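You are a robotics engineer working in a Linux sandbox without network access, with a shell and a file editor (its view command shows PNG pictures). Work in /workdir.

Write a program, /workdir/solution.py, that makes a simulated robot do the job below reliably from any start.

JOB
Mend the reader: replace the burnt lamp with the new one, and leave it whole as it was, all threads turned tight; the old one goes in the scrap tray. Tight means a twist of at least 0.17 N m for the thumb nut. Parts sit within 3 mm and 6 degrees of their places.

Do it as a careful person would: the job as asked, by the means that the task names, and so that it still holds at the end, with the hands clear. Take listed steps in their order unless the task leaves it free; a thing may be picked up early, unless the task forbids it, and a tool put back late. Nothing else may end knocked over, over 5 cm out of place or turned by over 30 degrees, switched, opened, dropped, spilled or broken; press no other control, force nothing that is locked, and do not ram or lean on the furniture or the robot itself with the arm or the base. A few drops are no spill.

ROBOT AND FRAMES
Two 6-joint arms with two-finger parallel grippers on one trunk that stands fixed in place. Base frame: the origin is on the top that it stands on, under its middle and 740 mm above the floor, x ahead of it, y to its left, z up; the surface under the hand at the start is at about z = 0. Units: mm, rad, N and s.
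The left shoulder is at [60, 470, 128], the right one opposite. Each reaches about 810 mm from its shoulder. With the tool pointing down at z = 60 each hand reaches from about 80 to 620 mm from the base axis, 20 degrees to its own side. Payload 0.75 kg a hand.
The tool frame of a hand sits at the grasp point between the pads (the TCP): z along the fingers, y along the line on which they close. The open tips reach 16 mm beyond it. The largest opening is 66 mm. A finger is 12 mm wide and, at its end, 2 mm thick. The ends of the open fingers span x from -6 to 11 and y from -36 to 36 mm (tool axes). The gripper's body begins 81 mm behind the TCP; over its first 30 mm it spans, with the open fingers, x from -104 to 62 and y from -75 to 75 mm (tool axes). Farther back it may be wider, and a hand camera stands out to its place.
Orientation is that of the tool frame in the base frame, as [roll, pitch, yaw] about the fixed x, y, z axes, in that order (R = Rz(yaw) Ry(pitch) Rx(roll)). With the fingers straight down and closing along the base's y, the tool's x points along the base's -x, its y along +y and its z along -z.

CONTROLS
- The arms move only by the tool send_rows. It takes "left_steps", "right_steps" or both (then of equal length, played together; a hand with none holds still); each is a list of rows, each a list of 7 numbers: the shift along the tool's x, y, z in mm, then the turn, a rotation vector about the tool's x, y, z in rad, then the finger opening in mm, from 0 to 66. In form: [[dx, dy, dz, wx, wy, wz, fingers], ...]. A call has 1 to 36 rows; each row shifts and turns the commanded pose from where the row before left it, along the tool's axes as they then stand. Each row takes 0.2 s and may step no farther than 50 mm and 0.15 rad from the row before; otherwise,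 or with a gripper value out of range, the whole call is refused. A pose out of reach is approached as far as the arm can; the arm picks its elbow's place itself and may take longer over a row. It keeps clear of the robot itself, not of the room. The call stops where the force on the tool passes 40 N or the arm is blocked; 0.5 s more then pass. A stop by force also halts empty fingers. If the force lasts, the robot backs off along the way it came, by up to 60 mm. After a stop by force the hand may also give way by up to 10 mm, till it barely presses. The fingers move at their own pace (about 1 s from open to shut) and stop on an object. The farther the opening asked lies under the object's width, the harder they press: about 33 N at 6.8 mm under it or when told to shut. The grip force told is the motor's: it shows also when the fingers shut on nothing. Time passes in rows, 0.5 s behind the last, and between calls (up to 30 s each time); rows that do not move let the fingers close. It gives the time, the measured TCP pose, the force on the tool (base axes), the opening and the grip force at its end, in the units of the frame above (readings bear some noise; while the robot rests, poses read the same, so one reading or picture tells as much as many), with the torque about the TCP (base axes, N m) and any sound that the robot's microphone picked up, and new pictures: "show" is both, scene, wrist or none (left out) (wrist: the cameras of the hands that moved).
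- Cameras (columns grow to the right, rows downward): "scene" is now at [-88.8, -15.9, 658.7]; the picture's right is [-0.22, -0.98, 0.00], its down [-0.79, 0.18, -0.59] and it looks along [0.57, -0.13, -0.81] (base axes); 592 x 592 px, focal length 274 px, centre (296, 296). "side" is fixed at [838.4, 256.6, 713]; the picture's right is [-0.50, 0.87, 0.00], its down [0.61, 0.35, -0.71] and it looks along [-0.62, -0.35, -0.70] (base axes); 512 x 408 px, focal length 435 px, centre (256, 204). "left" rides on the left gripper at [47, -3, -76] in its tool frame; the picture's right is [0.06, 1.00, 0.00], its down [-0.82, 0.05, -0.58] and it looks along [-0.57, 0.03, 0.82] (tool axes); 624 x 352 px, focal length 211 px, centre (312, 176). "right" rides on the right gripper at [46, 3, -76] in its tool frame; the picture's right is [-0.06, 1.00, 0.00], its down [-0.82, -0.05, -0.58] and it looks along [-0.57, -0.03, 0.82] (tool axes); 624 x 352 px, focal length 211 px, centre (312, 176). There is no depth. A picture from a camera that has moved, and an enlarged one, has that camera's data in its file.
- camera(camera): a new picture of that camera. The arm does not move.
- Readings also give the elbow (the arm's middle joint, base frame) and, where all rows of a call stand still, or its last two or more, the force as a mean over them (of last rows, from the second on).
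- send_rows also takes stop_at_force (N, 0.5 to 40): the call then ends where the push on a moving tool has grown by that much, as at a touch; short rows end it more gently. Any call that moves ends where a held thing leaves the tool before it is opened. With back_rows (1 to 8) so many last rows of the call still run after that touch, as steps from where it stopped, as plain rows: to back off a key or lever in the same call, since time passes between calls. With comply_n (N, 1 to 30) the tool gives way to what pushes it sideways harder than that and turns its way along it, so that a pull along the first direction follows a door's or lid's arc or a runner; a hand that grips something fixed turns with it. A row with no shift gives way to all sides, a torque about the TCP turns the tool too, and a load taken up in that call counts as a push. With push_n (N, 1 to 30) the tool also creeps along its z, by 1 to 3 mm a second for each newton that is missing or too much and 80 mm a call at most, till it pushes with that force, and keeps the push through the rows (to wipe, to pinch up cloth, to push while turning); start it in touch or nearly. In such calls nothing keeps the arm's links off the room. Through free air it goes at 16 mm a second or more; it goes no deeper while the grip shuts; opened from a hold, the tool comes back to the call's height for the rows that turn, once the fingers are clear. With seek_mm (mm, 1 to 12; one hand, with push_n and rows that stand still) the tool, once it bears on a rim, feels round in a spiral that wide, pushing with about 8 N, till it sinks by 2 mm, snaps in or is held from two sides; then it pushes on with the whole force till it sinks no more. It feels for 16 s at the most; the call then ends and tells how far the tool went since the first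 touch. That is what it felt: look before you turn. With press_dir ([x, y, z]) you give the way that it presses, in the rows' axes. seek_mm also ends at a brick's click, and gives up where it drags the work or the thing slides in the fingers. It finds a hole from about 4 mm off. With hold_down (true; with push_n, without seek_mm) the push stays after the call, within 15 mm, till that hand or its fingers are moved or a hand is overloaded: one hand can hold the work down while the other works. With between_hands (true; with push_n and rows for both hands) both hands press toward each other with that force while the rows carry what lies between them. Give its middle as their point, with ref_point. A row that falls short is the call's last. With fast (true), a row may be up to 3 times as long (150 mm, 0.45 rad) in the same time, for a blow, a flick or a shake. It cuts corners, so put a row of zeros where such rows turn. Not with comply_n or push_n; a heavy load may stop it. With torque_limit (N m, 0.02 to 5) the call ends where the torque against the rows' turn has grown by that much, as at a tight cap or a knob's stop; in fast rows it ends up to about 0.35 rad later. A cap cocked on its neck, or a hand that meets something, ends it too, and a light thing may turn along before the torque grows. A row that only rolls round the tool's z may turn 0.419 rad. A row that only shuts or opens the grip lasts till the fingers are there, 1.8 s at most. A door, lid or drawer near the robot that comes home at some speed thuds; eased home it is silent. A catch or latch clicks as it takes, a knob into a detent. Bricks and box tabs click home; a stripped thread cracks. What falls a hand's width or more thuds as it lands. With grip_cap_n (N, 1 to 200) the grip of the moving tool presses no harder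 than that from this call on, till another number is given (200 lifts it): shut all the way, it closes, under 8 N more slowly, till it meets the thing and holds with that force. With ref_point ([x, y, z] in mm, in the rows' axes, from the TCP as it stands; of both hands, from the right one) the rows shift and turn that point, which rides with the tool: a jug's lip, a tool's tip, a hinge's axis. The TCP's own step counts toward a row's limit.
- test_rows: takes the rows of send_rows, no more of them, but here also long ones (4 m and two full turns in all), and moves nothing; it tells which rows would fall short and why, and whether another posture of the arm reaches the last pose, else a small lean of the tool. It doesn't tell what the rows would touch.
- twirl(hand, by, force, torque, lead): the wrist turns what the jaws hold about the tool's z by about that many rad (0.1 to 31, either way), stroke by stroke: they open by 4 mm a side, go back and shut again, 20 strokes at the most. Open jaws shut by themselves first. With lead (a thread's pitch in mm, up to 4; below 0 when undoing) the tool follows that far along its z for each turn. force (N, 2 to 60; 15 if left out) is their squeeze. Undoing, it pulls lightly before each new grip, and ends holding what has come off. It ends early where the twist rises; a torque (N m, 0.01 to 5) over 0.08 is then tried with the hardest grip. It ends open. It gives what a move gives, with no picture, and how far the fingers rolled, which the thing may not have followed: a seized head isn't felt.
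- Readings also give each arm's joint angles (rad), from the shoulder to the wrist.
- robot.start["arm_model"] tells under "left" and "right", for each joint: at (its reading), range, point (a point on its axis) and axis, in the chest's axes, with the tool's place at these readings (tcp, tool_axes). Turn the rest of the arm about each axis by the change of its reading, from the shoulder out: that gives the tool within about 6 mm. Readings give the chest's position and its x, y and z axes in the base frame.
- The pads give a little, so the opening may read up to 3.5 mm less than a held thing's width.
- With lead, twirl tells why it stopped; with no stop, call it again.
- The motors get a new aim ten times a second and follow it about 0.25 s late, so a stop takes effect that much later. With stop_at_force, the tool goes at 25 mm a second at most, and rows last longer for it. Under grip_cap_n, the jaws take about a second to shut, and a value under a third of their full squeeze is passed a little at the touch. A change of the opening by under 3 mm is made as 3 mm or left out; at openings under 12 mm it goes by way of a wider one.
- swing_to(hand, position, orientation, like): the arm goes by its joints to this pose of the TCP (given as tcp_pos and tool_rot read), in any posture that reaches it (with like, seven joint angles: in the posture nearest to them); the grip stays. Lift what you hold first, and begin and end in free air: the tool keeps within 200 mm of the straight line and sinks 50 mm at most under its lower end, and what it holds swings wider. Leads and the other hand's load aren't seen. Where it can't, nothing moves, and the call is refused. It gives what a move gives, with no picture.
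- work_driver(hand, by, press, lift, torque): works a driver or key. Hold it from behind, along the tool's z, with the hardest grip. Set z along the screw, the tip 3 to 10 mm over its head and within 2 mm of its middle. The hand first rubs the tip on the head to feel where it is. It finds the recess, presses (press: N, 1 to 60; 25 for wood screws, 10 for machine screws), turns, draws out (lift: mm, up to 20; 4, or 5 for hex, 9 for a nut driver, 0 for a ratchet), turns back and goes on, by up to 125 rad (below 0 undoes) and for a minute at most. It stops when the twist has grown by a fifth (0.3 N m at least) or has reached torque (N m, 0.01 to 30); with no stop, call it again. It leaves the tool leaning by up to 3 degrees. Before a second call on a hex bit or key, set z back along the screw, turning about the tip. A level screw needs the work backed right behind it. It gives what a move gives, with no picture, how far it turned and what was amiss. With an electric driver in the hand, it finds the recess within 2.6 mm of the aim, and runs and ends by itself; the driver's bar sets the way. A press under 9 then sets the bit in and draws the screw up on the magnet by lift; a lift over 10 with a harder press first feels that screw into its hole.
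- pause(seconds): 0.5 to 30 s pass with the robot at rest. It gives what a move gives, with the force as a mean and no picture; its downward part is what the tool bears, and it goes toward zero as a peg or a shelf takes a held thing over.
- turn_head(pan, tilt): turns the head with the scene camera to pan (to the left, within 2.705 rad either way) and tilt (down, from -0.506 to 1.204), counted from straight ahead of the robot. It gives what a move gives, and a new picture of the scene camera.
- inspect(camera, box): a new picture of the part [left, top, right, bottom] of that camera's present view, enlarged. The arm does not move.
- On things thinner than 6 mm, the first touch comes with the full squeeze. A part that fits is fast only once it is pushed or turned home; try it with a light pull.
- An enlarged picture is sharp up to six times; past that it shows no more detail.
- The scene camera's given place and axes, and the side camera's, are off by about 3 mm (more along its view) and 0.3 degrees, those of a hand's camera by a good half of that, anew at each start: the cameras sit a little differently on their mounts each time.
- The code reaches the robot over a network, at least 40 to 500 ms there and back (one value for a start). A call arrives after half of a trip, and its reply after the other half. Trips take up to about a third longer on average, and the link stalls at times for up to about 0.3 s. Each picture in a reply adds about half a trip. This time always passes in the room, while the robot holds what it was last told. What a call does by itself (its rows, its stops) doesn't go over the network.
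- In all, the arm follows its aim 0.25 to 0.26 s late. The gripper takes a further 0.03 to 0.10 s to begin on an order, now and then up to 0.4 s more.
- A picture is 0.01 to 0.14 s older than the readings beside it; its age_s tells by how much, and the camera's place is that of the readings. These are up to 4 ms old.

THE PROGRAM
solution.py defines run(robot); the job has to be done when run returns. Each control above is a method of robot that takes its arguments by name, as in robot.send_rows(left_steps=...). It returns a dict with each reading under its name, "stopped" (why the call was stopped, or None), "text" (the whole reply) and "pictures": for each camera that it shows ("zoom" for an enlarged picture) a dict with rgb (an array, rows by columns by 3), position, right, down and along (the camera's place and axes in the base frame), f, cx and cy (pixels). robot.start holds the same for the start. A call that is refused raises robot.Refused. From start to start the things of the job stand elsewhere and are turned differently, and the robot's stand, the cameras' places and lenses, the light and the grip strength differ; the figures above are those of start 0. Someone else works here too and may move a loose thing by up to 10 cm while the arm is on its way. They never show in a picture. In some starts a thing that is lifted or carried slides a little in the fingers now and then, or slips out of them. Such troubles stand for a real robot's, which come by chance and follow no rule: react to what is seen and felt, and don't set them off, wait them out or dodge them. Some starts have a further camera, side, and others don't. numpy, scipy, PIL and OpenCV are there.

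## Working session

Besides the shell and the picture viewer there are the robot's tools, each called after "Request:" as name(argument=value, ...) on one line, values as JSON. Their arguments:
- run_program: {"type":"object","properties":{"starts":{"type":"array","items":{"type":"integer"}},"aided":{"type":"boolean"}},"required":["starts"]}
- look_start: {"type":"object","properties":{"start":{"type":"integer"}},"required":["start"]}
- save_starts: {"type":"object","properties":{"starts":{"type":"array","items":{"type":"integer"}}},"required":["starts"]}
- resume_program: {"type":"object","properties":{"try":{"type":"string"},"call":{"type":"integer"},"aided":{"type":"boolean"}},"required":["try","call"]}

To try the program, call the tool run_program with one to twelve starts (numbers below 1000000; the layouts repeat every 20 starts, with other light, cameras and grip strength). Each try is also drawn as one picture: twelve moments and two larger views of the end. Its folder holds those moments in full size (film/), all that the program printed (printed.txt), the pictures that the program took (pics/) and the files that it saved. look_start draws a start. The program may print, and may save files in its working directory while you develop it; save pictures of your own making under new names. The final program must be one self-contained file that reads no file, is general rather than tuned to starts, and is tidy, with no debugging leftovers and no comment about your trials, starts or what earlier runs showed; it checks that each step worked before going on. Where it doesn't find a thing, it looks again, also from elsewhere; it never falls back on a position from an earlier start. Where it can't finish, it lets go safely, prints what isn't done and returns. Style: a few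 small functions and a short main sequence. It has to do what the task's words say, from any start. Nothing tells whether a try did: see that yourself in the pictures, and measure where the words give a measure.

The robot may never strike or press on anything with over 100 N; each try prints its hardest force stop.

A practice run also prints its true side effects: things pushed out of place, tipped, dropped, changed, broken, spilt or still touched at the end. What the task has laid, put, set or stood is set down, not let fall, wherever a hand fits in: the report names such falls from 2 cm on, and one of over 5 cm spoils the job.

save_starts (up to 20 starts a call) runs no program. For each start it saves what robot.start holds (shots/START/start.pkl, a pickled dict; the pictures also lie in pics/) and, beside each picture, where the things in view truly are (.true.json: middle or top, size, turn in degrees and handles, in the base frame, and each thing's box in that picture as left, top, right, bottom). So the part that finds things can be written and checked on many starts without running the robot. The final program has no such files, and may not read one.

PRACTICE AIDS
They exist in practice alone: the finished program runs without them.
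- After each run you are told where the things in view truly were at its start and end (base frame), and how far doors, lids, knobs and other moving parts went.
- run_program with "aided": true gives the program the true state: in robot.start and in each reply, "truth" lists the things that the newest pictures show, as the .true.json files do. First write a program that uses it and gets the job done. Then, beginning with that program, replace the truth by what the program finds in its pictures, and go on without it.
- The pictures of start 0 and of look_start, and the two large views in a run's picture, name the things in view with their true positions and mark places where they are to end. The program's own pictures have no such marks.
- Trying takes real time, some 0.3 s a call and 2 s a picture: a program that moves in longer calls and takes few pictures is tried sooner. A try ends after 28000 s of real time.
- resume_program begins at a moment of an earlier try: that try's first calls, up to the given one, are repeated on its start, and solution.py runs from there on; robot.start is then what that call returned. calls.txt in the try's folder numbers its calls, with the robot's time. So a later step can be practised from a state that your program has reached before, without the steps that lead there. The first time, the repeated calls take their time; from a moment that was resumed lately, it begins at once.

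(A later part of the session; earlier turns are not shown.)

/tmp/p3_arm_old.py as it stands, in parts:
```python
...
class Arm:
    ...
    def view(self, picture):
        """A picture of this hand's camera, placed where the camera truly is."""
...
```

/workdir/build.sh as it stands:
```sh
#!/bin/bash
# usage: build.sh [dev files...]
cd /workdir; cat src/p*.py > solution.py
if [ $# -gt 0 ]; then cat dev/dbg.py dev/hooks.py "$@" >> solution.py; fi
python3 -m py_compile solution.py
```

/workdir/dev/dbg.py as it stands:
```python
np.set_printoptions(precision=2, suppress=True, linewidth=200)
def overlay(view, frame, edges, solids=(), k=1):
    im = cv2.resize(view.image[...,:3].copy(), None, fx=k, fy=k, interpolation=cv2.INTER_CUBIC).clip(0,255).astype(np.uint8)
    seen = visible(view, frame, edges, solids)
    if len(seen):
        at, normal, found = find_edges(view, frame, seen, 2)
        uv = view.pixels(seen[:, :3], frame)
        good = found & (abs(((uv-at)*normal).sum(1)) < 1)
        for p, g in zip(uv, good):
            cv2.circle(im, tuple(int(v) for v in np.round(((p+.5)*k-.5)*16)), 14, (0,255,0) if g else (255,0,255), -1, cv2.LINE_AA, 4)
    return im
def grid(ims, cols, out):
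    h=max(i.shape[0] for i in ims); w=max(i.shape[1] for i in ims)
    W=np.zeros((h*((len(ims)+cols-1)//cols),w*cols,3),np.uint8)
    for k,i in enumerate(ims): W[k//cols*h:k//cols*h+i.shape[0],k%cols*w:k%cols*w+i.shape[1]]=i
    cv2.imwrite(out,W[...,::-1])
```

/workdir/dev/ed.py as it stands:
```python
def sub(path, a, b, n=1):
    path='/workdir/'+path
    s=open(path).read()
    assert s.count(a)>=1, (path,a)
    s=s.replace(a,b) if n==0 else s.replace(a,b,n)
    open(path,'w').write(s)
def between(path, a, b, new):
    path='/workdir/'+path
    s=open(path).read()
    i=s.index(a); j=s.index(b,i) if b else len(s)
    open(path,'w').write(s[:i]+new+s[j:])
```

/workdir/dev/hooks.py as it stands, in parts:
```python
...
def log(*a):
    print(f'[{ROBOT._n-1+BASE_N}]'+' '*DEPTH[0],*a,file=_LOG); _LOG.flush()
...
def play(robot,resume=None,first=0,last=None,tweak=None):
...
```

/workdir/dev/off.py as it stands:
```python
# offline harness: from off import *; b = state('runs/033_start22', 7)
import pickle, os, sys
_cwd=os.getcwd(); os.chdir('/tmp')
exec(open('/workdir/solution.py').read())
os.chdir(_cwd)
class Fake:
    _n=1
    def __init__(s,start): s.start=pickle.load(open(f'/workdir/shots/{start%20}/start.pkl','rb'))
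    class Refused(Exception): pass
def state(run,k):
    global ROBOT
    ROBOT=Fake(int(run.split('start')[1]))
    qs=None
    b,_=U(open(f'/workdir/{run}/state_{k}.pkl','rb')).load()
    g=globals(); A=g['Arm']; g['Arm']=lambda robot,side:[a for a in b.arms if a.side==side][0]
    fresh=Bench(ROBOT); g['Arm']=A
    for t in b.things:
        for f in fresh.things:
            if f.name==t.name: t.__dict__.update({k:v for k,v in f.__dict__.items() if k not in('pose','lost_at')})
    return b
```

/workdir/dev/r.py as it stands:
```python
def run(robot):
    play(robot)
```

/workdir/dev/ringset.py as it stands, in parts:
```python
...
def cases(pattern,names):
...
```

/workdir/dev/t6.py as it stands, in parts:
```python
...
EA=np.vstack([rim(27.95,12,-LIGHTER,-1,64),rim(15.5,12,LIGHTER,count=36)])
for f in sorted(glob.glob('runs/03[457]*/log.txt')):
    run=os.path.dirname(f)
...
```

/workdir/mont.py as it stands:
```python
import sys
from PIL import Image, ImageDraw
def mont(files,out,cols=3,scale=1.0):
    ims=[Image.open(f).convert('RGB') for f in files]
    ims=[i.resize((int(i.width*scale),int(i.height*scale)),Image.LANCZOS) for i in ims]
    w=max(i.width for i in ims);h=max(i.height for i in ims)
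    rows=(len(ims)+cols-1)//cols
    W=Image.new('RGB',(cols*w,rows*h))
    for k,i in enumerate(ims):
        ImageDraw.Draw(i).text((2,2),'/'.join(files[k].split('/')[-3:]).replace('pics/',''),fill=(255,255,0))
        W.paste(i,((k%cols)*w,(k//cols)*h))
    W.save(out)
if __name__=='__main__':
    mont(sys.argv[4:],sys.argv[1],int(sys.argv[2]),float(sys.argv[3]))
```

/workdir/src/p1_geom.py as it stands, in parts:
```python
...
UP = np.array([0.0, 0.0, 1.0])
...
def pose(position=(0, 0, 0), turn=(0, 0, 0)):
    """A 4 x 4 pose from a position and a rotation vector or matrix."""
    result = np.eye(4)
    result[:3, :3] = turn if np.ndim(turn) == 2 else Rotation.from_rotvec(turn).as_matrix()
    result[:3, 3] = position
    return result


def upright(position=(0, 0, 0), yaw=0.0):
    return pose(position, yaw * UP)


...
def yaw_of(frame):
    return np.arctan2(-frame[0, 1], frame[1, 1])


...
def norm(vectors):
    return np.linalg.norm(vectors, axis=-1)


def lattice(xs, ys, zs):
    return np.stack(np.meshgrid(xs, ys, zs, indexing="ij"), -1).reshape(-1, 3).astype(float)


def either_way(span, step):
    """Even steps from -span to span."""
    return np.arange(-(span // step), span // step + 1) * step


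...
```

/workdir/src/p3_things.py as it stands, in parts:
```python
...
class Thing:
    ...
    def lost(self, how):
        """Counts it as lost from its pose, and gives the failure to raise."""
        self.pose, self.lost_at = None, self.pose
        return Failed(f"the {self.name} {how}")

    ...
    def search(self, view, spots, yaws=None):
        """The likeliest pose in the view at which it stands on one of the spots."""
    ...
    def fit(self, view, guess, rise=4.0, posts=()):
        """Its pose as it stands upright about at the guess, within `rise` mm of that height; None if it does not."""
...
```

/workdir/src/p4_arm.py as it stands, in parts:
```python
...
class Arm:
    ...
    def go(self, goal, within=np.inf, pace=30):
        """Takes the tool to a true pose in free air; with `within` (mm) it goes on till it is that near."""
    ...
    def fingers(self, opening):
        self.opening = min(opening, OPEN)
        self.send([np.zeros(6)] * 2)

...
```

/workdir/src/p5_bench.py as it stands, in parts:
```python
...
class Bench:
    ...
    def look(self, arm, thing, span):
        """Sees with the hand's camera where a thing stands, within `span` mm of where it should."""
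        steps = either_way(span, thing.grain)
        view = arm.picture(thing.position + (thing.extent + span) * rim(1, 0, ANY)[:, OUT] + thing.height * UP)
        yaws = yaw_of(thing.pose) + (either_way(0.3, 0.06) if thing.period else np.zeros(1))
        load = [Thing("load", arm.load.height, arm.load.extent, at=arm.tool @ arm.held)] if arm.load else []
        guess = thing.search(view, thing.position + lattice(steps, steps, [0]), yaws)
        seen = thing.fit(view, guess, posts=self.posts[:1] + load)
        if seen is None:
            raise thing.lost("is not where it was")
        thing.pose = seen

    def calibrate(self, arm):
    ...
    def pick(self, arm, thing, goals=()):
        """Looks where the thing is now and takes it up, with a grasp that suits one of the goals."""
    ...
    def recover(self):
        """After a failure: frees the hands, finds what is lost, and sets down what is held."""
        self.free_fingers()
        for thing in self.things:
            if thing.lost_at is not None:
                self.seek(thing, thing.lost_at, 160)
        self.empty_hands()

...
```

```bash
cd /workdir && ls runs/036_start58/pics | grep png | sort -n | awk -F_ '$1>640 && $1<700' | tr '\n' ' '; sed -n 620,640p runs/036_start58/calls.txt | tr '\n' ';'; ls runs/034_start41/film; python3 mont.py /tmp/m.png 2 0.9 runs/036_start58/pics/668_scene.png $(ls runs/034_start41/pics/*scene.png | sort -V | sed -n 7p)
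```

```text
644_zoom.png 648_zoom.png 650_zoom.png 657_zoom.png 668_scene.png 669_zoom.png 670_zoom.png 674_zoom.png 679_zoom.png 686_zoom.png 620 1197.1 s send_rows;621 1198.8 s send_rows;622 1200.7 s send_rows;623 1202.4 s send_rows;624 1202.5 s inspect;625 1204.3 s send_rows;626 1206.0 s send_rows;627 1207.5 s send_rows;628 1210.9 s send_rows;629 1212.6 s send_rows;630 1214.3 s send_rows;631 1214.5 s inspect;632 1216.7 s send_rows;633 1218.4 s send_rows;634 1221.2 s send_rows;635 1222.9 s send_rows;636 1224.6 s send_rows;637 1226.1 s send_rows;638 1227.8 s send_rows;639 1229.2 s send_rows;640 1230.9 s send_rows;00_0s.png
01_46s.png
02_100s.png
03_198s.png
04_311s.png
05_479s.png
06_658s.png
07_775s.png
08_943s.png
09_1201s.png
10_1407s.png
11_1589s.png
```

View /tmp/m.png

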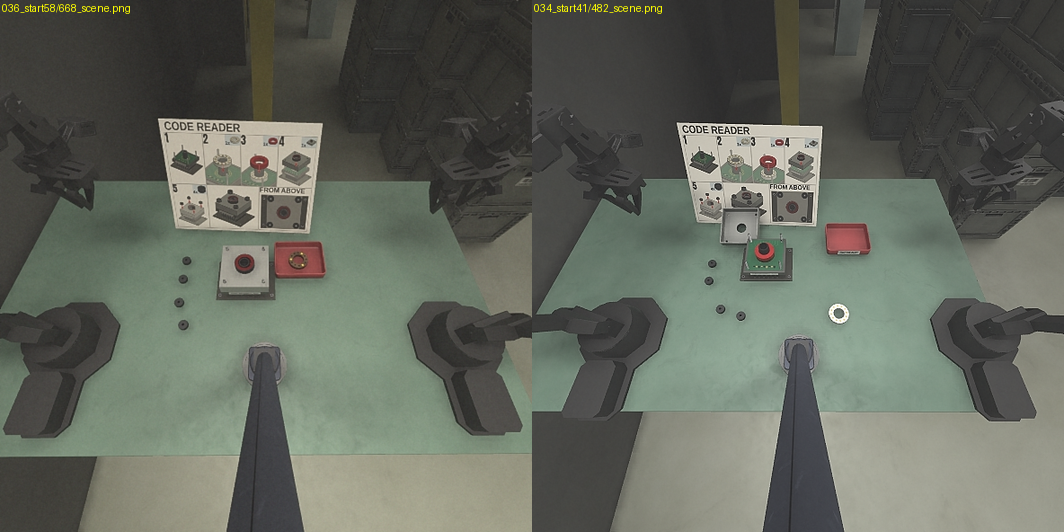

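```bash
cd /workdir && cat > dev/t8.py <<'EOF'
from ringset import *
import off, collections
C=[c for pat in ('runs/034*','runs/035*') for c in cases(pat,('cover',)) if c.kind=='look']
print(len(C))
for dz in (0,8,15,22):
  R=collections.defaultdict(list)
  for c in C[::2]:
    t=c.b.cover; cam=c.view.camera[:3,3]
    wrong=upright(c.res[:3,3]-dz*UP,yaw_of(c.res))
    steps=either_way(25,t.grain)
    g=t.search(c.view,wrong[:3,3]+lattice(steps,steps,[0]),yaw_of(wrong)+either_way(.3,.06))
    s=t.fit(c.view,g)
    far=cam[2]-c.res[2,3]>165
    R[far].append(s is not None and norm(s[:3,3]-c.res[:3,3])<2)
    if s is not None and not R[far][-1]: print('   wrong',c.run,c.k,s[:3,3]-c.res[:3,3])
  print(dz,{k:(sum(v),len(v)) for k,v in R.items()})
EOF
PYTHONPATH=dev:$PYTHONPATH python3 dev/t8.py
```

```text
143
0 {np.True_: (np.int64(50), 50), np.False_: (np.int64(22), 22)}
8 {np.True_: (np.int64(50), 50), np.False_: (np.int64(22), 22)}
   wrong 034_start43 397 [ 0.4  -2.54 -2.89]
   wrong 034_start48 606 [ 1.69 -0.31 -1.36]
   wrong 035_start43 598 [ 2.18 -0.45 -2.15]
   wrong 035_start56 639 [ 1.88 -0.41 -2.09]
15 {np.True_: (np.int64(34), 50), np.False_: (np.int64(3), 22)}
22 {np.True_: (np.int64(2), 50), np.False_: (np.int64(1), 22)}
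```

```bash
cd /workdir && python3 - <<'EOF'
import sys; sys.path.insert(0,'dev')
from ed import sub, between
sub('src/p5_bench.py','''        """Sees with the hand's camera where a thing stands, within `span` mm of where it should."""''','''        """Sees with the hand's camera where a thing stands, within `span` mm of where it should, or on something there."""''')
sub('src/p5_bench.py','''        guess = thing.search(view, thing.position + lattice(steps, steps, [0]), yaws)
        seen = thing.fit(view, guess, posts=self.posts[:1] + load)
        if seen is None:
            raise thing.lost("is not where it was")
        thing.pose = seen
''','''        for rise in (0, 13):
            guess = thing.search(view, thing.position + lattice(steps, steps, [rise]), yaws)
            seen = thing.fit(view, guess, posts=self.posts[:1] + load)
            if seen is not None:
                thing.pose = seen
                return
        raise thing.lost("is not where it was")
''')
import re,glob,collections,numpy as np
G=collections.defaultdict(list)
for f in glob.glob('runs/03[457]*/log.txt'):
    L=open(f).read().split('\n')
    for a,c in zip(L,L[1:]):
        m=re.match(r'\[(\d+)\]\s+fit share (\S+) score \S+ \[(.*?)\]',a); n=re.search(r'\] +(look|load) ([a-z ]+?) ?\d? [\[\d]',c)
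        if m and n: G[n[2],n[1],float(m[3].split()[2])>40].append((float(m[2]),f[5:16],m[1]))
for k,v in sorted(G.items()): v.sort(); print(k,len(v),v[:3],np.median([x[0] for x in v]))
EOF
```

```text
('burnt lamp', 'look', False) 93 [(0.69, '034_start27', '520'), (0.69, '035_start47', '494'), (0.71, '034_start46', '542')] 0.85
('burnt lamp', 'look', True) 46 [(0.69, '034_start48', '453'), (0.72, '034_start27', '491'), (0.72, '034_start40', '476')] 0.79
('cover', 'load', True) 22 [(0.86, '034_start48', '617'), (0.86, '035_start46', '627'), (0.86, '035_start52', '621')] 0.9
('cover', 'look', False) 69 [(0.88, '034_start34', '656'), (0.88, '035_start53', '605'), (0.88, '035_start53', '607')] 0.92
('cover', 'look', True) 80 [(0.86, '035_start56', '671'), (0.87, '034_start43', '399'), (0.88, '034_start34', '420')] 0.92
('diffuser', 'load', False) 23 [(0.71, '035_start46', '586'), (0.8, '034_start40', '619'), (0.86, '034_start43', '574')] 0.91
('diffuser', 'look', False) 71 [(0.86, '034_start33', '574'), (0.89, '035_start55', '598'), (0.9, '035_start55', '480')] 0.98
('diffuser', 'look', True) 73 [(0.68, '035_start45', '424'), (0.69, '034_start40', '449'), (0.7, '034_start40', '647')] 0.78
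('new lamp', 'load', False) 24 [(0.4, '035_start46', '541'), (0.4, '035_start52', '539'), (0.54, '035_start47', '582')] 0.65
('new lamp', 'look', False) 61 [(0.72, '035_start55', '557'), (0.73, '035_start49', '531'), (0.77, '034_start27', '552')] 0.91
('new lamp', 'look', True) 26 [(0.83, '034_start46', '624'), (0.84, '034_start51', '567'), (0.84, '035_start43', '553')] 0.97
('scrap tray', 'look', False) 46 [(0.57, '034_start51', '505'), (0.72, '034_start33', '500'), (0.72, '034_start46', '560')] 0.965
('thumb nut', 'load', False) 100 [(0.4, '035_start56', '969'), (0.47, '035_start56', '932'), (0.48, '034_start32', '757')] 0.615
('thumb nut', 'look', False) 290 [(0.64, '034_start44', '980'), (0.64, '035_start43', '935'), (0.64, '035_start52', '233')] 0.77
```

```bash
cd /workdir && ./build.sh dev/r.py
```

```text
(no output)
```

Request:
run_program(starts=[69,70,71,72,73,74,75,76,77,78,79,82])

```text
start 69: the program ran to its end; ended at 1997 s after 1107 calls; force stops 0; side effects: none; picture: runs/038_start69/film.png
truly, at the start (base frame, mm): new lamp middle [159.0, 74.0, 6.0], turned 49.0 degrees; reader cover middle [280.0, 100.0, 81.0], turned -90.0 degrees; thumb nut middle [233.0, 147.0, 95.0], turned -90.0 degrees; thumb nut middle [327.0, 147.0, 95.0], turned -90.0 degrees; thumb nut middle [233.0, 53.0, 95.0], turned -90.0 degrees; thumb nut middle [327.0, 53.0, 95.0], turned -90.0 degrees; scrap top [362.0, -115.0, 4.0], turned -27.0 degrees; scrap tray middle [362.0, -115.0, 15.0], turned -27.0 degrees; leaflet middle [565.0, 93.0, 133.0], turned -91.0 degrees
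truly, at the end (base frame, mm): new lamp middle [280.0, 100.0, 64.0], turned 120.0 degrees; reader cover middle [281.0, 99.0, 81.0], turned -90.0 degrees; thumb nut middle [233.0, 147.0, 95.0], turned 167.0 degrees; thumb nut middle [327.0, 147.0, 95.0], turned 27.0 degrees; thumb nut middle [233.0, 53.0, 95.0], turned -166.0 degrees; thumb nut middle [327.0, 53.0, 95.0], turned -157.0 degrees; burnt lamp middle [363.0, -112.0, 10.0], turned -88.0 degrees; scrap top [362.0, -115.0, 4.0], turned -27.0 degrees; scrap tray middle [362.0, -115.0, 15.0], turned -27.0 degrees; leaflet middle [565.0, 93.0, 133.0], turned -91.0 degrees

start 70: the program ran to its end; ended at 2306 s after 1161 calls; force stops 0; side effects: none; picture: runs/038_start70/film.png
truly, at the start (base frame, mm): new lamp middle [247.0, -95.0, 6.0], turned -48.0 degrees; reader cover middle [280.0, 100.0, 81.0], turned -90.0 degrees; thumb nut middle [233.0, 147.0, 95.0], turned -90.0 degrees; thumb nut middle [327.0, 147.0, 95.0], turned -90.0 degrees; thumb nut middle [233.0, 53.0, 95.0], turned -90.0 degrees; thumb nut middle [327.0, 53.0, 95.0], turned -90.0 degrees; scrap top [370.0, -160.0, 4.0], turned -90.0 degrees; scrap tray middle [370.0, -160.0, 15.0], turned -90.0 degrees; leaflet middle [515.0, 141.0, 133.0], turned -86.0 degrees
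truly, at the end (base frame, mm): new lamp middle [280.0, 100.0, 64.0], turned -30.0 degrees; reader cover middle [281.0, 99.0, 81.0], turned -90.0 degrees; thumb nut middle [233.0, 147.0, 95.0], turned -162.0 degrees; thumb nut middle [327.0, 147.0, 95.0], turned -173.0 degrees; thumb nut middle [233.0, 53.0, 95.0], turned -163.0 degrees; thumb nut middle [327.0, 53.0, 95.0], turned -169.0 degrees; burnt lamp middle [372.0, -160.0, 10.0], turned -150.0 degrees; scrap top [370.0, -160.0, 4.0], turned -90.0 degrees; scrap tray middle [370.0, -160.0, 15.0], turned -90.0 degrees; leaflet middle [515.0, 141.0, 133.0], turned -86.0 degrees

start 71: the program ran to its end; ended at 2323 s after 1153 calls; force stops 0; side effects: none; picture: runs/038_start71/film.png
truly, at the start (base frame, mm): new lamp middle [205.0, 0.0, 6.0], turned 173.0 degrees; reader cover middle [330.0, 50.0, 81.0], turned -90.0 degrees; thumb nut middle [283.0, 97.0, 95.0], turned -90.0 degrees; thumb nut middle [377.0, 97.0, 95.0], turned -90.0 degrees; thumb nut middle [283.0, 3.0, 95.0], turned -90.0 degrees; thumb nut middle [377.0, 3.0, 95.0], turned -90.0 degrees; scrap top [285.0, -161.0, 4.0], turned -19.0 degrees; scrap tray middle [285.0, -161.0, 15.0], turned -19.0 degrees; leaflet middle [583.0, 177.0, 133.0], turned -90.0 degrees
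truly, at the end (base frame, mm): new lamp middle [330.0, 50.0, 64.0], turned 30.0 degrees; reader cover middle [330.0, 49.0, 81.0], turned -90.0 degrees; thumb nut middle [283.0, 97.0, 95.0], turned -161.0 degrees; thumb nut middle [377.0, 97.0, 95.0], turned -142.0 degrees; thumb nut middle [283.0, 3.0, 95.0], turned 95.0 degrees; thumb nut middle [377.0, 3.0, 95.0], turned -158.0 degrees; burnt lamp middle [283.0, -159.0, 10.0], turned -105.0 degrees; scrap top [285.0, -161.0, 4.0], turned -19.0 degrees; scrap tray middle [285.0, -161.0, 15.0], turned -19.0 degrees; leaflet middle [583.0, 177.0, 133.0], turned -90.0 degrees

start 72: the program ran to its end; ended at 2149 s after 1135 calls; force stops 0; side effects: none; picture: runs/038_start72/film.png
truly, at the start (base frame, mm): new lamp middle [324.0, 239.0, 6.0], turned 145.0 degrees; reader cover middle [330.0, 100.0, 81.0], turned -90.0 degrees; thumb nut middle [283.0, 147.0, 95.0], turned -90.0 degrees; thumb nut middle [377.0, 147.0, 95.0], turned -90.0 degrees; thumb nut middle [283.0, 53.0, 95.0], turned -90.0 degrees; thumb nut middle [377.0, 53.0, 95.0], turned -90.0 degrees; scrap top [420.0, -160.0, 4.0], turned -90.0 degrees; scrap tray middle [420.0, -160.0, 15.0], turned -90.0 degrees; leaflet middle [571.0, 137.0, 133.0], turned -91.0 degrees
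truly, at the end (base frame, mm): new lamp middle [330.0, 99.0, 64.0], turned -30.0 degrees; reader cover middle [330.0, 99.0, 81.0], turned -90.0 degrees; thumb nut middle [283.0, 147.0, 95.0], turned -154.0 degrees; thumb nut middle [377.0, 147.0, 95.0], turned -152.0 degrees; thumb nut middle [283.0, 53.0, 95.0], turned -169.0 degrees; thumb nut middle [377.0, 53.0, 95.0], turned -152.0 degrees; burnt lamp middle [420.0, -159.0, 10.0], turned -135.0 degrees; scrap top [420.0, -160.0, 4.0], turned -90.0 degrees; scrap tray middle [420.0, -160.0, 15.0], turned -90.0 degrees; leaflet middle [571.0, 137.0, 133.0], turned -91.0 degrees
Trouble: the cover slipped from the fingers.

start 73: the program ran to its end; ended at 2329 s after 1141 calls; force stops 0; side effects: none; picture: runs/038_start73/film.png
truly, at the start (base frame, mm): new lamp middle [183.0, -25.0, 6.0], turned 129.0 degrees; reader cover middle [280.0, 100.0, 81.0], turned -90.0 degrees; thumb nut middle [233.0, 147.0, 95.0], turned -90.0 degrees; thumb nut middle [327.0, 147.0, 95.0], turned -90.0 degrees; thumb nut middle [233.0, 53.0, 95.0], turned -90.0 degrees; thumb nut middle [327.0, 53.0, 95.0], turned -90.0 degrees; scrap top [370.0, -160.0, 4.0], turned -90.0 degrees; leaflet middle [457.0, 175.0, 133.0], turned -90.0 degrees; scrap tray middle [370.0, -160.0, 15.0], turned -90.0 degrees
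truly, at the end (base frame, mm): new lamp middle [280.0, 100.0, 64.0], turned 120.0 degrees; reader cover middle [280.0, 100.0, 81.0], turned -90.0 degrees; thumb nut middle [233.0, 147.0, 95.0], turned -168.0 degrees; thumb nut middle [327.0, 147.0, 95.0], turned -171.0 degrees; thumb nut middle [233.0, 53.0, 95.0], turned -170.0 degrees; thumb nut middle [327.0, 53.0, 95.0], turned -157.0 degrees; burnt lamp middle [369.0, -159.0, 10.0], turned -135.0 degrees; scrap top [370.0, -160.0, 4.0], turned -90.0 degrees; leaflet middle [457.0, 175.0, 133.0], turned -90.0 degrees; scrap tray middle [370.0, -160.0, 15.0], turned -90.0 degrees

start 74: the program ran to its end; ended at 2141 s after 1122 calls; force stops 0; side effects: none; picture: runs/038_start74/film.png
truly, at the start (base frame, mm): new lamp middle [211.0, -111.0, 6.0], turned -21.0 degrees; reader cover middle [280.0, 100.0, 81.0], turned -90.0 degrees; thumb nut middle [233.0, 147.0, 95.0], turned -90.0 degrees; thumb nut middle [327.0, 147.0, 95.0], turned -90.0 degrees; thumb nut middle [233.0, 53.0, 95.0], turned -90.0 degrees; thumb nut middle [327.0, 53.0, 95.0], turned -90.0 degrees; scrap top [351.0, -108.0, 4.0], turned -21.0 degrees; scrap tray middle [351.0, -108.0, 15.0], turned -21.0 degrees; leaflet middle [564.0, 101.0, 133.0], turned -91.0 degrees
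truly, at the end (base frame, mm): new lamp middle [280.0, 100.0, 64.0], turned -60.0 degrees; reader cover middle [280.0, 100.0, 81.0], turned -90.0 degrees; thumb nut middle [233.0, 147.0, 95.0], turned -160.0 degrees; thumb nut middle [327.0, 147.0, 95.0], turned -140.0 degrees; thumb nut middle [233.0, 53.0, 95.0], turned -175.0 degrees; thumb nut middle [327.0, 53.0, 95.0], turned -152.0 degrees; burnt lamp middle [351.0, -108.0, 10.0], turned -120.0 degrees; scrap top [351.0, -108.0, 4.0], turned -21.0 degrees; scrap tray middle [351.0, -108.0, 15.0], turned -21.0 degrees; leaflet middle [564.0, 101.0, 133.0], turned -91.0 degrees

start 75: the program ran to its end; ended at 2179 s after 1165 calls; force stops 0; side effects: none; picture: runs/038_start75/film.png
truly, at the start (base frame, mm): new lamp middle [177.0, 96.0, 6.0], turned -94.0 degrees; reader cover middle [280.0, 100.0, 81.0], turned -90.0 degrees; thumb nut middle [233.0, 147.0, 95.0], turned -90.0 degrees; thumb nut middle [327.0, 147.0, 95.0], turned -90.0 degrees; thumb nut middle [233.0, 53.0, 95.0], turned -90.0 degrees; thumb nut middle [327.0, 53.0, 95.0], turned -90.0 degrees; scrap top [233.0, -148.0, 4.0], turned -103.0 degrees; scrap tray middle [233.0, -148.0, 15.0], turned -103.0 degrees; leaflet middle [528.0, 60.0, 133.0], turned -84.0 degrees
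truly, at the end (base frame, mm): new lamp middle [281.0, 100.0, 64.0], turned 0.0 degrees; reader cover middle [281.0, 100.0, 81.0], turned -90.0 degrees; thumb nut middle [233.0, 147.0, 95.0], turned 12.0 degrees; thumb nut middle [327.0, 147.0, 95.0], turned 5.0 degrees; thumb nut middle [233.0, 53.0, 95.0], turned 14.0 degrees; thumb nut middle [327.0, 53.0, 95.0], turned 142.0 degrees; burnt lamp middle [233.0, -145.0, 10.0], turned -44.0 degrees; scrap top [233.0, -148.0, 4.0], turned -103.0 degrees; scrap tray middle [233.0, -148.0, 15.0], turned -103.0 degrees; leaflet middle [528.0, 60.0, 133.0], turned -84.0 degrees
Trouble: the cover is not where it was.

start 76: the program ran to its end; ended at 2065 s after 1102 calls; force stops 0; side effects: none; picture: runs/038_start76/film.png
truly, at the start (base frame, mm): new lamp middle [112.0, 48.0, 6.0], turned 112.0 degrees; reader cover middle [280.0, 50.0, 81.0], turned -90.0 degrees; thumb nut middle [233.0, 97.0, 95.0], turned -90.0 degrees; thumb nut middle [327.0, 97.0, 95.0], turned -90.0 degrees; thumb nut middle [233.0, 3.0, 95.0], turned -90.0 degrees; thumb nut middle [327.0, 3.0, 95.0], turned -90.0 degrees; scrap top [370.0, -210.0, 4.0], turned -90.0 degrees; leaflet middle [490.0, 110.0, 133.0], turned -91.0 degrees; scrap tray middle [370.0, -210.0, 15.0], turned -90.0 degrees
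truly, at the end (base frame, mm): new lamp middle [280.0, 50.0, 64.0], turned -150.0 degrees; reader cover middle [279.0, 50.0, 81.0], turned -90.0 degrees; thumb nut middle [233.0, 97.0, 95.0], turned -167.0 degrees; thumb nut middle [327.0, 97.0, 95.0], turned -173.0 degrees; thumb nut middle [233.0, 3.0, 95.0], turned 147.0 degrees; thumb nut middle [327.0, 3.0, 95.0], turned -156.0 degrees; burnt lamp middle [371.0, -209.0, 10.0], turned -150.0 degrees; scrap top [370.0, -210.0, 4.0], turned -90.0 degrees; scrap tray middle [370.0, -210.0, 15.0], turned -90.0 degrees; leaflet middle [490.0, 110.0, 133.0], turned -91.0 degrees

start 77: the program ran to its end; ended at 2119 s after 1130 calls; force stops 0; side effects: none; picture: runs/038_start77/film.png
truly, at the start (base frame, mm): new lamp middle [280.0, 246.0, 6.0], turned -154.0 degrees; reader cover middle [330.0, 100.0, 81.0], turned -90.0 degrees; thumb nut middle [283.0, 147.0, 95.0], turned -90.0 degrees; thumb nut middle [377.0, 147.0, 95.0], turned -90.0 degrees; thumb nut middle [283.0, 53.0, 95.0], turned -90.0 degrees; thumb nut middle [377.0, 53.0, 95.0], turned -90.0 degrees; scrap top [360.0, -135.0, 4.0], turned -19.0 degrees; scrap tray middle [360.0, -135.0, 15.0], turned -19.0 degrees; leaflet middle [529.0, 199.0, 133.0], turned -87.0 degrees
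truly, at the end (base frame, mm): new lamp middle [330.0, 99.0, 64.0], turned 150.0 degrees; reader cover middle [330.0, 99.0, 81.0], turned -90.0 degrees; thumb nut middle [283.0, 147.0, 95.0], turned -167.0 degrees; thumb nut middle [377.0, 147.0, 95.0], turned -164.0 degrees; thumb nut middle [283.0, 53.0, 95.0], turned 180.0 degrees; thumb nut middle [377.0, 53.0, 95.0], turned -139.0 degrees; burnt lamp middle [361.0, -135.0, 10.0], turned -120.0 degrees; scrap top [360.0, -135.0, 4.0], turned -19.0 degrees; leaflet middle [529.0, 199.0, 133.0], turned -87.0 degrees; scrap tray middle [360.0, -135.0, 15.0], turned -19.0 degrees
Trouble: the cover slipped from the fingers.

start 78: the program ran to its end; ended at 2186 s after 1155 calls; force stops 0; side effects: none; picture: runs/038_start78/film.png
truly, at the start (base frame, mm): new lamp middle [65.0, -222.0, 6.0], turned -19.0 degrees; reader cover middle [230.0, 50.0, 81.0], turned -90.0 degrees; thumb nut middle [183.0, 97.0, 95.0], turned -90.0 degrees; thumb nut middle [277.0, 97.0, 95.0], turned -90.0 degrees; thumb nut middle [183.0, 3.0, 95.0], turned -90.0 degrees; thumb nut middle [277.0, 3.0, 95.0], turned -90.0 degrees; scrap top [289.0, -100.0, 4.0], turned 90.0 degrees; leaflet middle [498.0, 64.0, 133.0], turned -93.0 degrees; scrap tray middle [289.0, -100.0, 15.0], turned 90.0 degrees
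truly, at the end (base frame, mm): new lamp middle [231.0, 50.0, 64.0], turned -30.0 degrees; reader cover middle [231.0, 49.0, 81.0], turned -90.0 degrees; thumb nut middle [183.0, 97.0, 95.0], turned -153.0 degrees; thumb nut middle [277.0, 97.0, 95.0], turned -163.0 degrees; thumb nut middle [183.0, 3.0, 95.0], turned -162.0 degrees; thumb nut middle [277.0, 3.0, 95.0], turned -133.0 degrees; burnt lamp middle [291.0, -96.0, 10.0], turned -165.0 degrees; scrap top [289.0, -100.0, 4.0], turned 90.0 degrees; scrap tray middle [289.0, -100.0, 15.0], turned 90.0 degrees; leaflet middle [498.0, 64.0, 133.0], turned -93.0 degrees
Trouble: the thumb nut 2 is not where it was.

start 79: the program ran to its end; ended at 2240 s after 1179 calls; force stops 0; side effects: none; picture: runs/038_start79/film.png
truly, at the start (base frame, mm): new lamp middle [268.0, -10.0, 6.0], turned -78.0 degrees; reader cover middle [280.0, 100.0, 81.0], turned -90.0 degrees; thumb nut middle [233.0, 147.0, 95.0], turned -90.0 degrees; thumb nut middle [327.0, 147.0, 95.0], turned -90.0 degrees; thumb nut middle [233.0, 53.0, 95.0], turned -90.0 degrees; thumb nut middle [327.0, 53.0, 95.0], turned -90.0 degrees; scrap top [273.0, -162.0, 4.0], turned 123.0 degrees; leaflet middle [533.0, 130.0, 133.0], turned -86.0 degrees; scrap tray middle [273.0, -162.0, 15.0], turned 123.0 degrees
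truly, at the end (base frame, mm): new lamp middle [280.0, 99.0, 64.0], turned -90.0 degrees; reader cover middle [280.0, 99.0, 81.0], turned -90.0 degrees; thumb nut middle [233.0, 147.0, 95.0], turned -153.0 degrees; thumb nut middle [327.0, 147.0, 95.0], turned -162.0 degrees; thumb nut middle [233.0, 53.0, 95.0], turned -152.0 degrees; thumb nut middle [327.0, 53.0, 95.0], turned 172.0 degrees; burnt lamp middle [271.0, -160.0, 10.0], turned -105.0 degrees; scrap top [273.0, -162.0, 4.0], turned 124.0 degrees; scrap tray middle [273.0, -162.0, 15.0], turned 124.0 degrees; leaflet middle [533.0, 130.0, 133.0], turned -86.0 degrees
Trouble: the new lamp is not where it was.

start 82: the program ran to its end; ended at 2293 s after 1133 calls; force stops 0; side effects: none; picture: runs/038_start82/film.png
truly, at the start (base frame, mm): new lamp middle [373.0, 7.0, 6.0], turned 53.0 degrees; reader cover middle [280.0, 0.0, 81.0], turned -90.0 degrees; thumb nut middle [233.0, 47.0, 95.0], turned -90.0 degrees; thumb nut middle [327.0, 47.0, 95.0], turned -90.0 degrees; thumb nut middle [233.0, -47.0, 95.0], turned -90.0 degrees; thumb nut middle [327.0, -47.0, 95.0], turned -90.0 degrees; scrap top [378.0, -149.0, 4.0], turned 98.0 degrees; scrap tray middle [378.0, -149.0, 15.0], turned 98.0 degrees; leaflet middle [559.0, 0.0, 133.0], turned -90.0 degrees
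truly, at the end (base frame, mm): new lamp middle [280.0, 0.0, 64.0], turned -60.0 degrees; reader cover middle [280.0, -1.0, 81.0], turned -90.0 degrees; thumb nut middle [233.0, 47.0, 95.0], turned -153.0 degrees; thumb nut middle [327.0, 47.0, 95.0], turned -152.0 degrees; thumb nut middle [233.0, -47.0, 95.0], turned -147.0 degrees; thumb nut middle [327.0, -47.0, 95.0], turned -151.0 degrees; burnt lamp middle [379.0, -147.0, 10.0], turned -150.0 degrees; scrap top [378.0, -149.0, 4.0], turned 98.0 degrees; scrap tray middle [378.0, -149.0, 15.0], turned 98.0 degrees
```

```bash
cd /workdir && cat > dev/sumry.py <<'EOF'
import re,glob,sys
for f in sorted(glob.glob(sys.argv[1]+'*/log.txt')):
    L=open(f).read().split('\n'); out=[]; tw=[]
    for l in L:
        m=re.search(r'roll -0.05 q6 (\S+) twist (\S+) z (\S+)',l)
        if m: tw.append(float(m[2]))
        if 'wrench' in l:
            out.append('%.2f%s'%(sorted(tw+[0,0])[-2],'' if 'True' in l else '!')); tw=[]
    co=[re.search(r'comes_off (\w)',l)[1] for l in L if 'comes_off' in l]
    low=[float(re.search(r'lowered (\S+)',l)[1]) for l in L if 'lowered' in l]
    print(f[5:16],' '.join(out),''.join(co),'max lowered %.1f n %d'%(max(low),len(low)))
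EOF
python3 dev/sumry.py runs/038; for s in 72 77; do grep -B5 -A14 "left the tool" runs/038_start$s/log.txt | grep -v "fit share" | cut -c1-170; echo; done
```

```text
038_start69 0.50 0.49 0.50 0.49 0.59 0.49 0.51 0.51 TTTTFFFF max lowered 3.6 n 15
038_start70 0.48 0.49 0.49 0.50 0.51 0.49 0.52 0.53 TTTTFFTTTFF max lowered 2.9 n 19
038_start71 0.52 0.49 0.48 0.50 0.53 0.48 0.48 0.53 TTTTFFFF max lowered 2.8 n 15
038_start72 0.48 0.48 0.49 0.52 0.52 0.51 0.52 0.57 TTTTFFFF max lowered 0.7 n 15
038_start73 0.49 0.48 0.48 0.53 0.48 0.52 0.48 0.51 TTTTFFFF max lowered 1.3 n 15
038_start74 0.51 0.48 0.51 0.49 0.50 0.56 0.55 0.50 TTTTFFFF max lowered 4.3 n 16
038_start75 0.52 0.48 0.52 0.52 0.54 0.49 0.51 0.52 TTTTFTFFF max lowered 3.4 n 16
038_start76 0.54 0.49 0.49 0.54 0.57 0.48 0.50 0.51 TTTTFFFTF max lowered 2.3 n 16
038_start77 0.50 0.48 0.49 0.50 0.50 0.49 0.52 0.51 TTTTFFFF max lowered 0.5 n 15
038_start78 0.48 0.48 0.53 0.48 0.50 0.50 0.53 0.48 TTTTFFFF max lowered 3.4 n 14
038_start79 0.51 0.49 0.50 0.48 0.53 0.50 0.49 0.50 TTTTFTFTFF max lowered 3.5 n 18
038_start82 0.51 0.49 0.51 0.50 0.54 0.50 0.49 0.50 TTTTFFFTF max lowered 3.0 n 15
[606]    look cover [289.7 429.3   0.8] yaw 44.9 tilt [0. 0.] no truth
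[608]    go left [289.7 429.3  50.3] yaw -15.1 tilt [-0.  0.] 1 calls 2 miss [0.6 0.2 0.6] [ 0.   0.  -0.2] t=1166.2
[609]    t=1167.7 grip left [289.2 429.5  49.8] yaw -14.8 tilt [-0.1  0. ] F [0.5, 0.1, -0.3] T [0.27, 0.03, 0.03] w 49.4 33.0 
[610]    go left [289.2 429.5  64.8] yaw -14.8 tilt [-0.1  0. ] None calls 1 miss [-2.7 -0.1 -3.6] [0.  0.8 0. ] t=1170.0
[611]      note: stopped in row 7 (left hand): the held thing left the tool; the commanded pose is now the measured one
[611]   !! go Failed('the cover slipped from the fingers')
[611]  !! install Failed('the cover slipped from the fingers')
[611] > recover _ 
[615]  > seek _ cover [294.8 428.1 122.3] yaw 44.7 tilt [0. 0.] 160 
[615]   > seek_from_above _ cover _ 1.05 
[616]    go left [292.7 428.4 240. ] yaw -15.0 tilt [-1.3  0. ] None calls 1 miss [ 1.8 -0.   3.4] [-0.1 -0.9  0.2] t=1180.0
[617]    go left [300.  390.1 240. ] yaw -18.4 tilt [-0.  0.] None calls 1 miss [ 0.  -1.4  3.4] [ 0. -1.  0.] t=1181.9
[618]    go left [300.  390.1 240. ] yaw -18.4 tilt [-0.  0.] None calls 1 miss [-0.2  0.6  2. ] [-0.  -0.4  0. ] t=1183.5
[621]  > empty_hands _ 
[621] > install _ cover 6.28 
[621]  > fetch _ cover [328.2  98.8  58. ] yaw 0.0 tilt [0. 0.] _ 
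[621]   > pick _ left cover _ 
[623]    go left [295.9 436.5 238.3] yaw -16.6 tilt [-0.  0.] None calls 1 miss [1.3 1.1 0.8] [ 0.  -0.2  0.1] t=1190.0

[405]   go left [324.   95.8 128. ] yaw -60.5 tilt [-0.  0.] 1.5 calls 2 miss [-0.1 -0.5  0.2] [0.1 0.2 0.1] t=789.1
[406]   look cover [324.2  96.   58.2] yaw -0.3 tilt [0. 0.] no truth
[409]   go left [324.2  96.  107.7] yaw -60.3 tilt [-0.  0.] 1 calls 3 miss [ 0.1 -0.6  1.3] [-0.2 -0.2  0. ] t=794.2
[410]   t=795.9 grip left [324.2  96.4 106.5] yaw -60.3 tilt [ 0.2 -0.2] F [1.8, -1.9, -1.6] T [0.11, 0.04, 0.01] w 49.4 31.9 
[411]       note: stopped in row 8 (left hand): the held thing left the tool; the commanded pose is now the measured one
[411]    !! go Failed('the cover slipped from the fingers')
[411]   !! pick Failed('the cover slipped from the fingers')
[411]  !! fetch Failed('the cover slipped from the fingers')
[411] > recover _ 
[415]  > seek _ cover [326.1  93.3  94.6] yaw -0.3 tilt [0. 0.] 160 
[415]   > seek_from_above _ cover _ 1.05 
[416]    go left [325.1  94.4 240. ] yaw -60.3 tilt [-0.1  0.2] None calls 1 miss [ 1.6 -0.6  7.8] [-0.9 -0.9  0.1] t=806.3
[417]    go left [300.  390.1 240. ] yaw -18.4 tilt [-0.  0.] None calls 1 miss [1.1 0.3 3.2] [-0.6 -0.2 -0.5] t=809.7
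[418]    go left [300.  390.1 240. ] yaw -18.4 tilt [-0.  0.] None calls 1 miss [-0.1  0.5  0.4] [-0.3 -0.1  0.1] t=811.4
[421]  > empty_hands _ 
[421] > fetch _ cover [324.8  95.9  56.5] yaw -0.8 tilt [0. 0.] 
[421]  > pick _ left cover _ 
[423]   go left [324.8  95.9 239.4] yaw -60.8 tilt [-0.  0.] None calls 1 miss [1.5 0.3 2.3] [-0.3 -0.3  0.2] t=818.6
```

```bash
cd /workdir && grep STATE runs/038_start69/log.txt | sed -n 5p; grep -A16 "===== 5" runs/038_start69/log.txt | grep -v "fit share" | cut -c1-150; cat > dev/drop.py <<'EOF'
DROP=(0,25,0)
def run(robot):
    def tweak(b):
        arm=b.arms[0]; b.pick(arm,b.cover)
        arm.go(pose(np.array(DROP)+[0,0,12])@arm.tool)
        try: arm.fingers(66); arm.fingers(0)
        except Failed as e: log('dropped',e)
        b.recover()
    try: play(robot,'/workdir/runs/038_start69/state_5.pkl',5,6,tweak)
    except Failed as e: print('FAILED',e)
EOF
./build.sh dev/drop.py
```

```text
[392] STATE 5 t 750.3
[392] ===== 5 take off the cover
[392] > fetch _ cover [276.6 100.2  58. ] yaw 0.0 tilt [0. 0.] 
[392]  > pick _ left cover _ 
[394]   go left [349.4 279.1 167.5] yaw -38.1 tilt [0.2 0.3] None calls 1 miss [-0.7  0.6 -0.8] [ 0.2  0.2 -0.1] t=754.1
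[395]   go left [276.6 100.2 167.5] yaw -60.0 tilt [-0.  0.] None calls 1 miss [-1.4  0.3 -0.8] [ 0.   0.2 -0.3] t=756.9
[396]   look cover [276.5 100.3  58.4] yaw -0.0 tilt [0. 0.] no truth
[397]   go left [276.5 100.3 128.4] yaw -60.0 tilt [-0.  0.] 1.5 calls 1 miss [-0.9 -0.6 -1. ] [ 0.1  0.1 -0.2] t=759.0
[398]   look cover [276.5 100.3  58.4] yaw -0.0 tilt [0. 0.] no truth
[400]   go left [276.5 100.3 107.9] yaw -60.0 tilt [-0.  0.] 1 calls 2 miss [0.5 0.  1. ] [-0.  -0.2  0.2] t=762.3
[401]   t=763.6 grip left [276.1 100.3 106.9] yaw -60.2 tilt [ 0.2 -0. ] F [0.5, -1.9, -0.5] T [0.22, -0.09, 0.03] w 49.5 33.0 
[402]   go left [276.1 100.3 155.5] yaw -60.2 tilt [ 0.2 -0. ] None calls 1 miss [-0.6  1.  -1.7] [ 0.3  0.2 -0. ] t=767.0
[402] > put_down _ left 
[403]  go left [276.7  99.3 173.2] yaw -60.2 tilt [-0.   0.3] None calls 1 miss [ 0.2  0.1 -1.5] [ 0.2  0.1 -0.1] t=768.9
[404]  go left [309.8 409.7 173.2] yaw -15.2 tilt [0.1 0.1] None calls 1 miss [-1.7  0.2 -3.7] [-0.2  0.9 -0.2] t=772.5
[405]  go left [309.8 409.7  93.5] yaw -15.2 tilt [0.1 0.1] None calls 1 miss [ 0.8 -0.7 -1.4] [ 0.1  0.1 -0.2] t=774.4
```

Request:
resume_program(try="038_start69", call=392, aided=true)

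```text
start 69: the program ran to its end; ended at 840 s after 54 calls; force stops 0; side effects: none; picture: runs/039_start69/film.png
truly, at the start (base frame, mm): new lamp middle [159.0, 74.0, 6.0], turned 49.0 degrees; reader cover middle [280.0, 100.0, 81.0], turned -90.0 degrees; thumb nut middle [233.0, 147.0, 95.0], turned -90.0 degrees; thumb nut middle [327.0, 147.0, 95.0], turned -90.0 degrees; thumb nut middle [233.0, 53.0, 95.0], turned -90.0 degrees; thumb nut middle [327.0, 53.0, 95.0], turned -90.0 degrees; scrap top [362.0, -115.0, 4.0], turned -27.0 degrees; scrap tray middle [362.0, -115.0, 15.0], turned -27.0 degrees; leaflet middle [565.0, 93.0, 133.0], turned -91.0 degrees
truly, at the end (base frame, mm): new lamp middle [159.0, 74.0, 6.0], turned 49.0 degrees; diffuser ring middle [280.0, 100.0, 76.0], turned -90.0 degrees; reader cover middle [317.0, 410.0, 23.0], turned 17.0 degrees; thumb nut middle [284.0, 279.0, 8.0], turned 73.0 degrees; thumb nut middle [223.0, 279.0, 8.0], turned 68.0 degrees; thumb nut middle [355.0, 278.0, 8.0], turned 97.0 degrees; thumb nut middle [103.0, 159.0, 8.0], turned 34.0 degrees; burnt lamp middle [280.0, 100.0, 64.0], turned -90.0 degrees; scrap top [362.0, -115.0, 4.0], turned -27.0 degrees; scrap tray middle [362.0, -115.0, 15.0], turned -27.0 degrees; leaflet middle [565.0, 93.0, 133.0], turned -91.0 degrees
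```

```bash
cd /workdir && grep -v " go " runs/039_start69/log.txt | cut -c1-190; ls runs/039_start69/pics | grep png | tr '\n' ' '
```

```text
[392] > pick _ left cover 
[396]   fit share 0.93 score 0.90 [276.7 100.2  58.3] yaw 0.0 tilt [-0.   0.1] pic 4
[396]  look cover [276.7 100.2  58.3] yaw 0.0 tilt [0. 0.] TRUE [280.0, 100.0, 81.0] yaw -90.0 tilt 0 est-true [-3.3  0.2  0.3]
[398]   fit share 0.93 score 0.89 [276.6 100.4  58.7] yaw -0.0 tilt [-0.2  0. ] pic 6
[398]  look cover [276.6 100.4  58.7] yaw -0.0 tilt [0. 0.] TRUE [280.0, 100.0, 81.0] yaw -90.0 tilt 0 est-true [-3.4  0.4  0.7]
[401]  t=763.9 grip left [277.1 100.6 108.6] yaw -60.0 tilt [0.1 0.1] F [-3.0, 5.1, 1.0] T [-0.16, -0.12, 0.03] w 49.5 33.0 
[405] dropped the cover slipped from the fingers
[405] > recover _ 
[409]  > seek _ cover [280.1 121.6 123.7] yaw 0.2 tilt [0. 0.] 160 
[409]   > seek_from_above _ cover _ 1.05 
[414]    fit share 0.46 score 0.77 [296.7 131.7  58.5] yaw 7.5 tilt [-1.6  0.7] pic 22
[414]   > seek_by_hand _ cover _ [280.12 121.58 123.71] 
[418]    fit share 0.81 score 0.90 [283.9 123.4  74.5] yaw 3.3 tilt [-0.   5.6] pic 26
[418]  > empty_hands _ 
[418] ===== 5 take off the cover
[418] > fetch _ cover [283.9 123.4  74.5] yaw 3.3 tilt [0. 0.] 
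[418]  > pick _ left cover _ 
[422]    fit share 0.88 score 0.90 [283.8 123.5  74.8] yaw 3.6 tilt [-0.   5.4] pic 30
[422]   look cover [283.8 123.5  74.8] yaw 3.6 tilt [0. 0.] TRUE [287.0, 125.0, 97.0] yaw -87.0 tilt 6 est-true [-3.2 -1.5  0.8]
[424]    fit share 0.59 score 0.66 [284.1 127.2  76.4] yaw -14.0 tilt [-0.4  1.3] pic 32
[424]   look cover [284.1 127.2  76.4] yaw -14.0 tilt [0. 0.] TRUE [287.0, 125.0, 97.0] yaw -87.0 tilt 6 est-true [-2.9  2.2  2.4]
[428]   t=806.1 grip left [283.8 127.  125.3] yaw -118.9 tilt [-0.   0.1] F [1.7, -2.3, 1.9] T [0.15, 0.25, -0.03] w 49.5 32.9 
[429] > put_down _ left 
[441]  t=833.7 lowered 1.0 calls 8 left [312.8 409.7  49.8] yaw -14.8 tilt [-0.8  0. ] F [-0.6, 1.9, 17.7] T [-0.08, 0.3, 0.12] w 49.5 32.2 
[446]   fit share 0.94 score 0.87 [313.8 410.1  -0. ] yaw 107.0 tilt [-0.3 -0.1] pic 54
[446]  look cover [313.8 410.1  -0. ] yaw 107.0 tilt [0. 0.] TRUE [317.0, 410.0, 23.0] yaw 17.0 tilt 0 est-true [-3.2  0.1 -0. ]
[446] STATE 6 t 840.1
442_zoom.png 446_zoom.png 448_zoom.png 463_scene.png 464_zoom.png 465_zoom.png 468_left.png 469_zoom.png 473_zoom.png 475_zoom.png 498_zoom.png 
```

```bash
cd /workdir && sed -i 's/^DROP=.*/DROP=(0,60,0)/' dev/drop.py && ./build.sh dev/drop.py
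```

```text
(no output)
```

Request:
resume_program(try="038_start69", call=392, aided=true)

```text
start 69: the program ran to its end; ended at 1025 s after 118 calls; force stops 0; side effects: none; picture: runs/040_start69/film.png
truly, at the start (base frame, mm): new lamp middle [159.0, 74.0, 6.0], turned 49.0 degrees; reader cover middle [280.0, 100.0, 81.0], turned -90.0 degrees; thumb nut middle [233.0, 147.0, 95.0], turned -90.0 degrees; thumb nut middle [327.0, 147.0, 95.0], turned -90.0 degrees; thumb nut middle [233.0, 53.0, 95.0], turned -90.0 degrees; thumb nut middle [327.0, 53.0, 95.0], turned -90.0 degrees; scrap top [362.0, -115.0, 4.0], turned -27.0 degrees; scrap tray middle [362.0, -115.0, 15.0], turned -27.0 degrees; leaflet middle [565.0, 93.0, 133.0], turned -91.0 degrees
truly, at the end (base frame, mm): new lamp middle [159.0, 74.0, 6.0], turned 49.0 degrees; diffuser ring middle [280.0, 100.0, 76.0], turned -90.0 degrees; reader cover middle [271.0, 420.0, 23.0], turned 82.0 degrees; thumb nut middle [233.0, 306.0, 8.0], turned 142.0 degrees; thumb nut middle [222.0, 282.0, 8.0], turned 98.0 degrees; thumb nut middle [355.0, 278.0, 8.0], turned 97.0 degrees; thumb nut middle [103.0, 159.0, 8.0], turned 34.0 degrees; burnt lamp middle [280.0, 100.0, 64.0], turned -90.0 degrees; scrap top [362.0, -115.0, 4.0], turned -27.0 degrees; scrap tray middle [362.0, -115.0, 15.0], turned -27.0 degrees; leaflet middle [565.0, 93.0, 133.0], turned -91.0 degrees
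FAILED the cover is nowhere to be seen
```

```bash
cd /workdir && sed -i 's/^DROP=.*/DROP=(0,90,0)/' dev/drop.py && ./build.sh dev/drop.py
```

```text
(no output)
```

Request:
resume_program(try="038_start69", call=392, aided=true)

```text
start 69: the program ran to its end; ended at 1026 s after 119 calls; force stops 0; side effects: none; picture: runs/041_start69/film.png
truly, at the start (base frame, mm): new lamp middle [159.0, 74.0, 6.0], turned 49.0 degrees; reader cover middle [280.0, 100.0, 81.0], turned -90.0 degrees; thumb nut middle [233.0, 147.0, 95.0], turned -90.0 degrees; thumb nut middle [327.0, 147.0, 95.0], turned -90.0 degrees; thumb nut middle [233.0, 53.0, 95.0], turned -90.0 degrees; thumb nut middle [327.0, 53.0, 95.0], turned -90.0 degrees; scrap top [362.0, -115.0, 4.0], turned -27.0 degrees; scrap tray middle [362.0, -115.0, 15.0], turned -27.0 degrees; leaflet middle [565.0, 93.0, 133.0], turned -91.0 degrees
truly, at the end (base frame, mm): new lamp middle [159.0, 74.0, 6.0], turned 49.0 degrees; diffuser ring middle [280.0, 100.0, 76.0], turned -90.0 degrees; reader cover middle [392.0, 231.0, 23.0], turned 15.0 degrees; thumb nut middle [284.0, 279.0, 8.0], turned 73.0 degrees; thumb nut middle [223.0, 279.0, 8.0], turned 68.0 degrees; thumb nut middle [177.0, 529.0, 13.0], turned -50.0 degrees; thumb nut middle [103.0, 159.0, 8.0], turned 34.0 degrees; burnt lamp middle [280.0, 100.0, 64.0], turned -90.0 degrees; scrap top [362.0, -115.0, 4.0], turned -27.0 degrees; scrap tray middle [362.0, -115.0, 15.0], turned -27.0 degrees; leaflet middle [569.0, 92.0, 133.0], turned -92.0 degrees
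FAILED the cover is nowhere to be seen
```

```bash
cd /workdir && python3 mont.py /tmp/m.png 2 0.9 $(ls runs/040_start69/pics/*zoom.png | sort -V | sed -n 3p) $(ls runs/041_start69/pics/*zoom.png | sort -V | sed -n 3p); python3 -c "
from PIL import Image; print(Image.open('/tmp/m.png').size)"
```

```text
(1122, 316)
```

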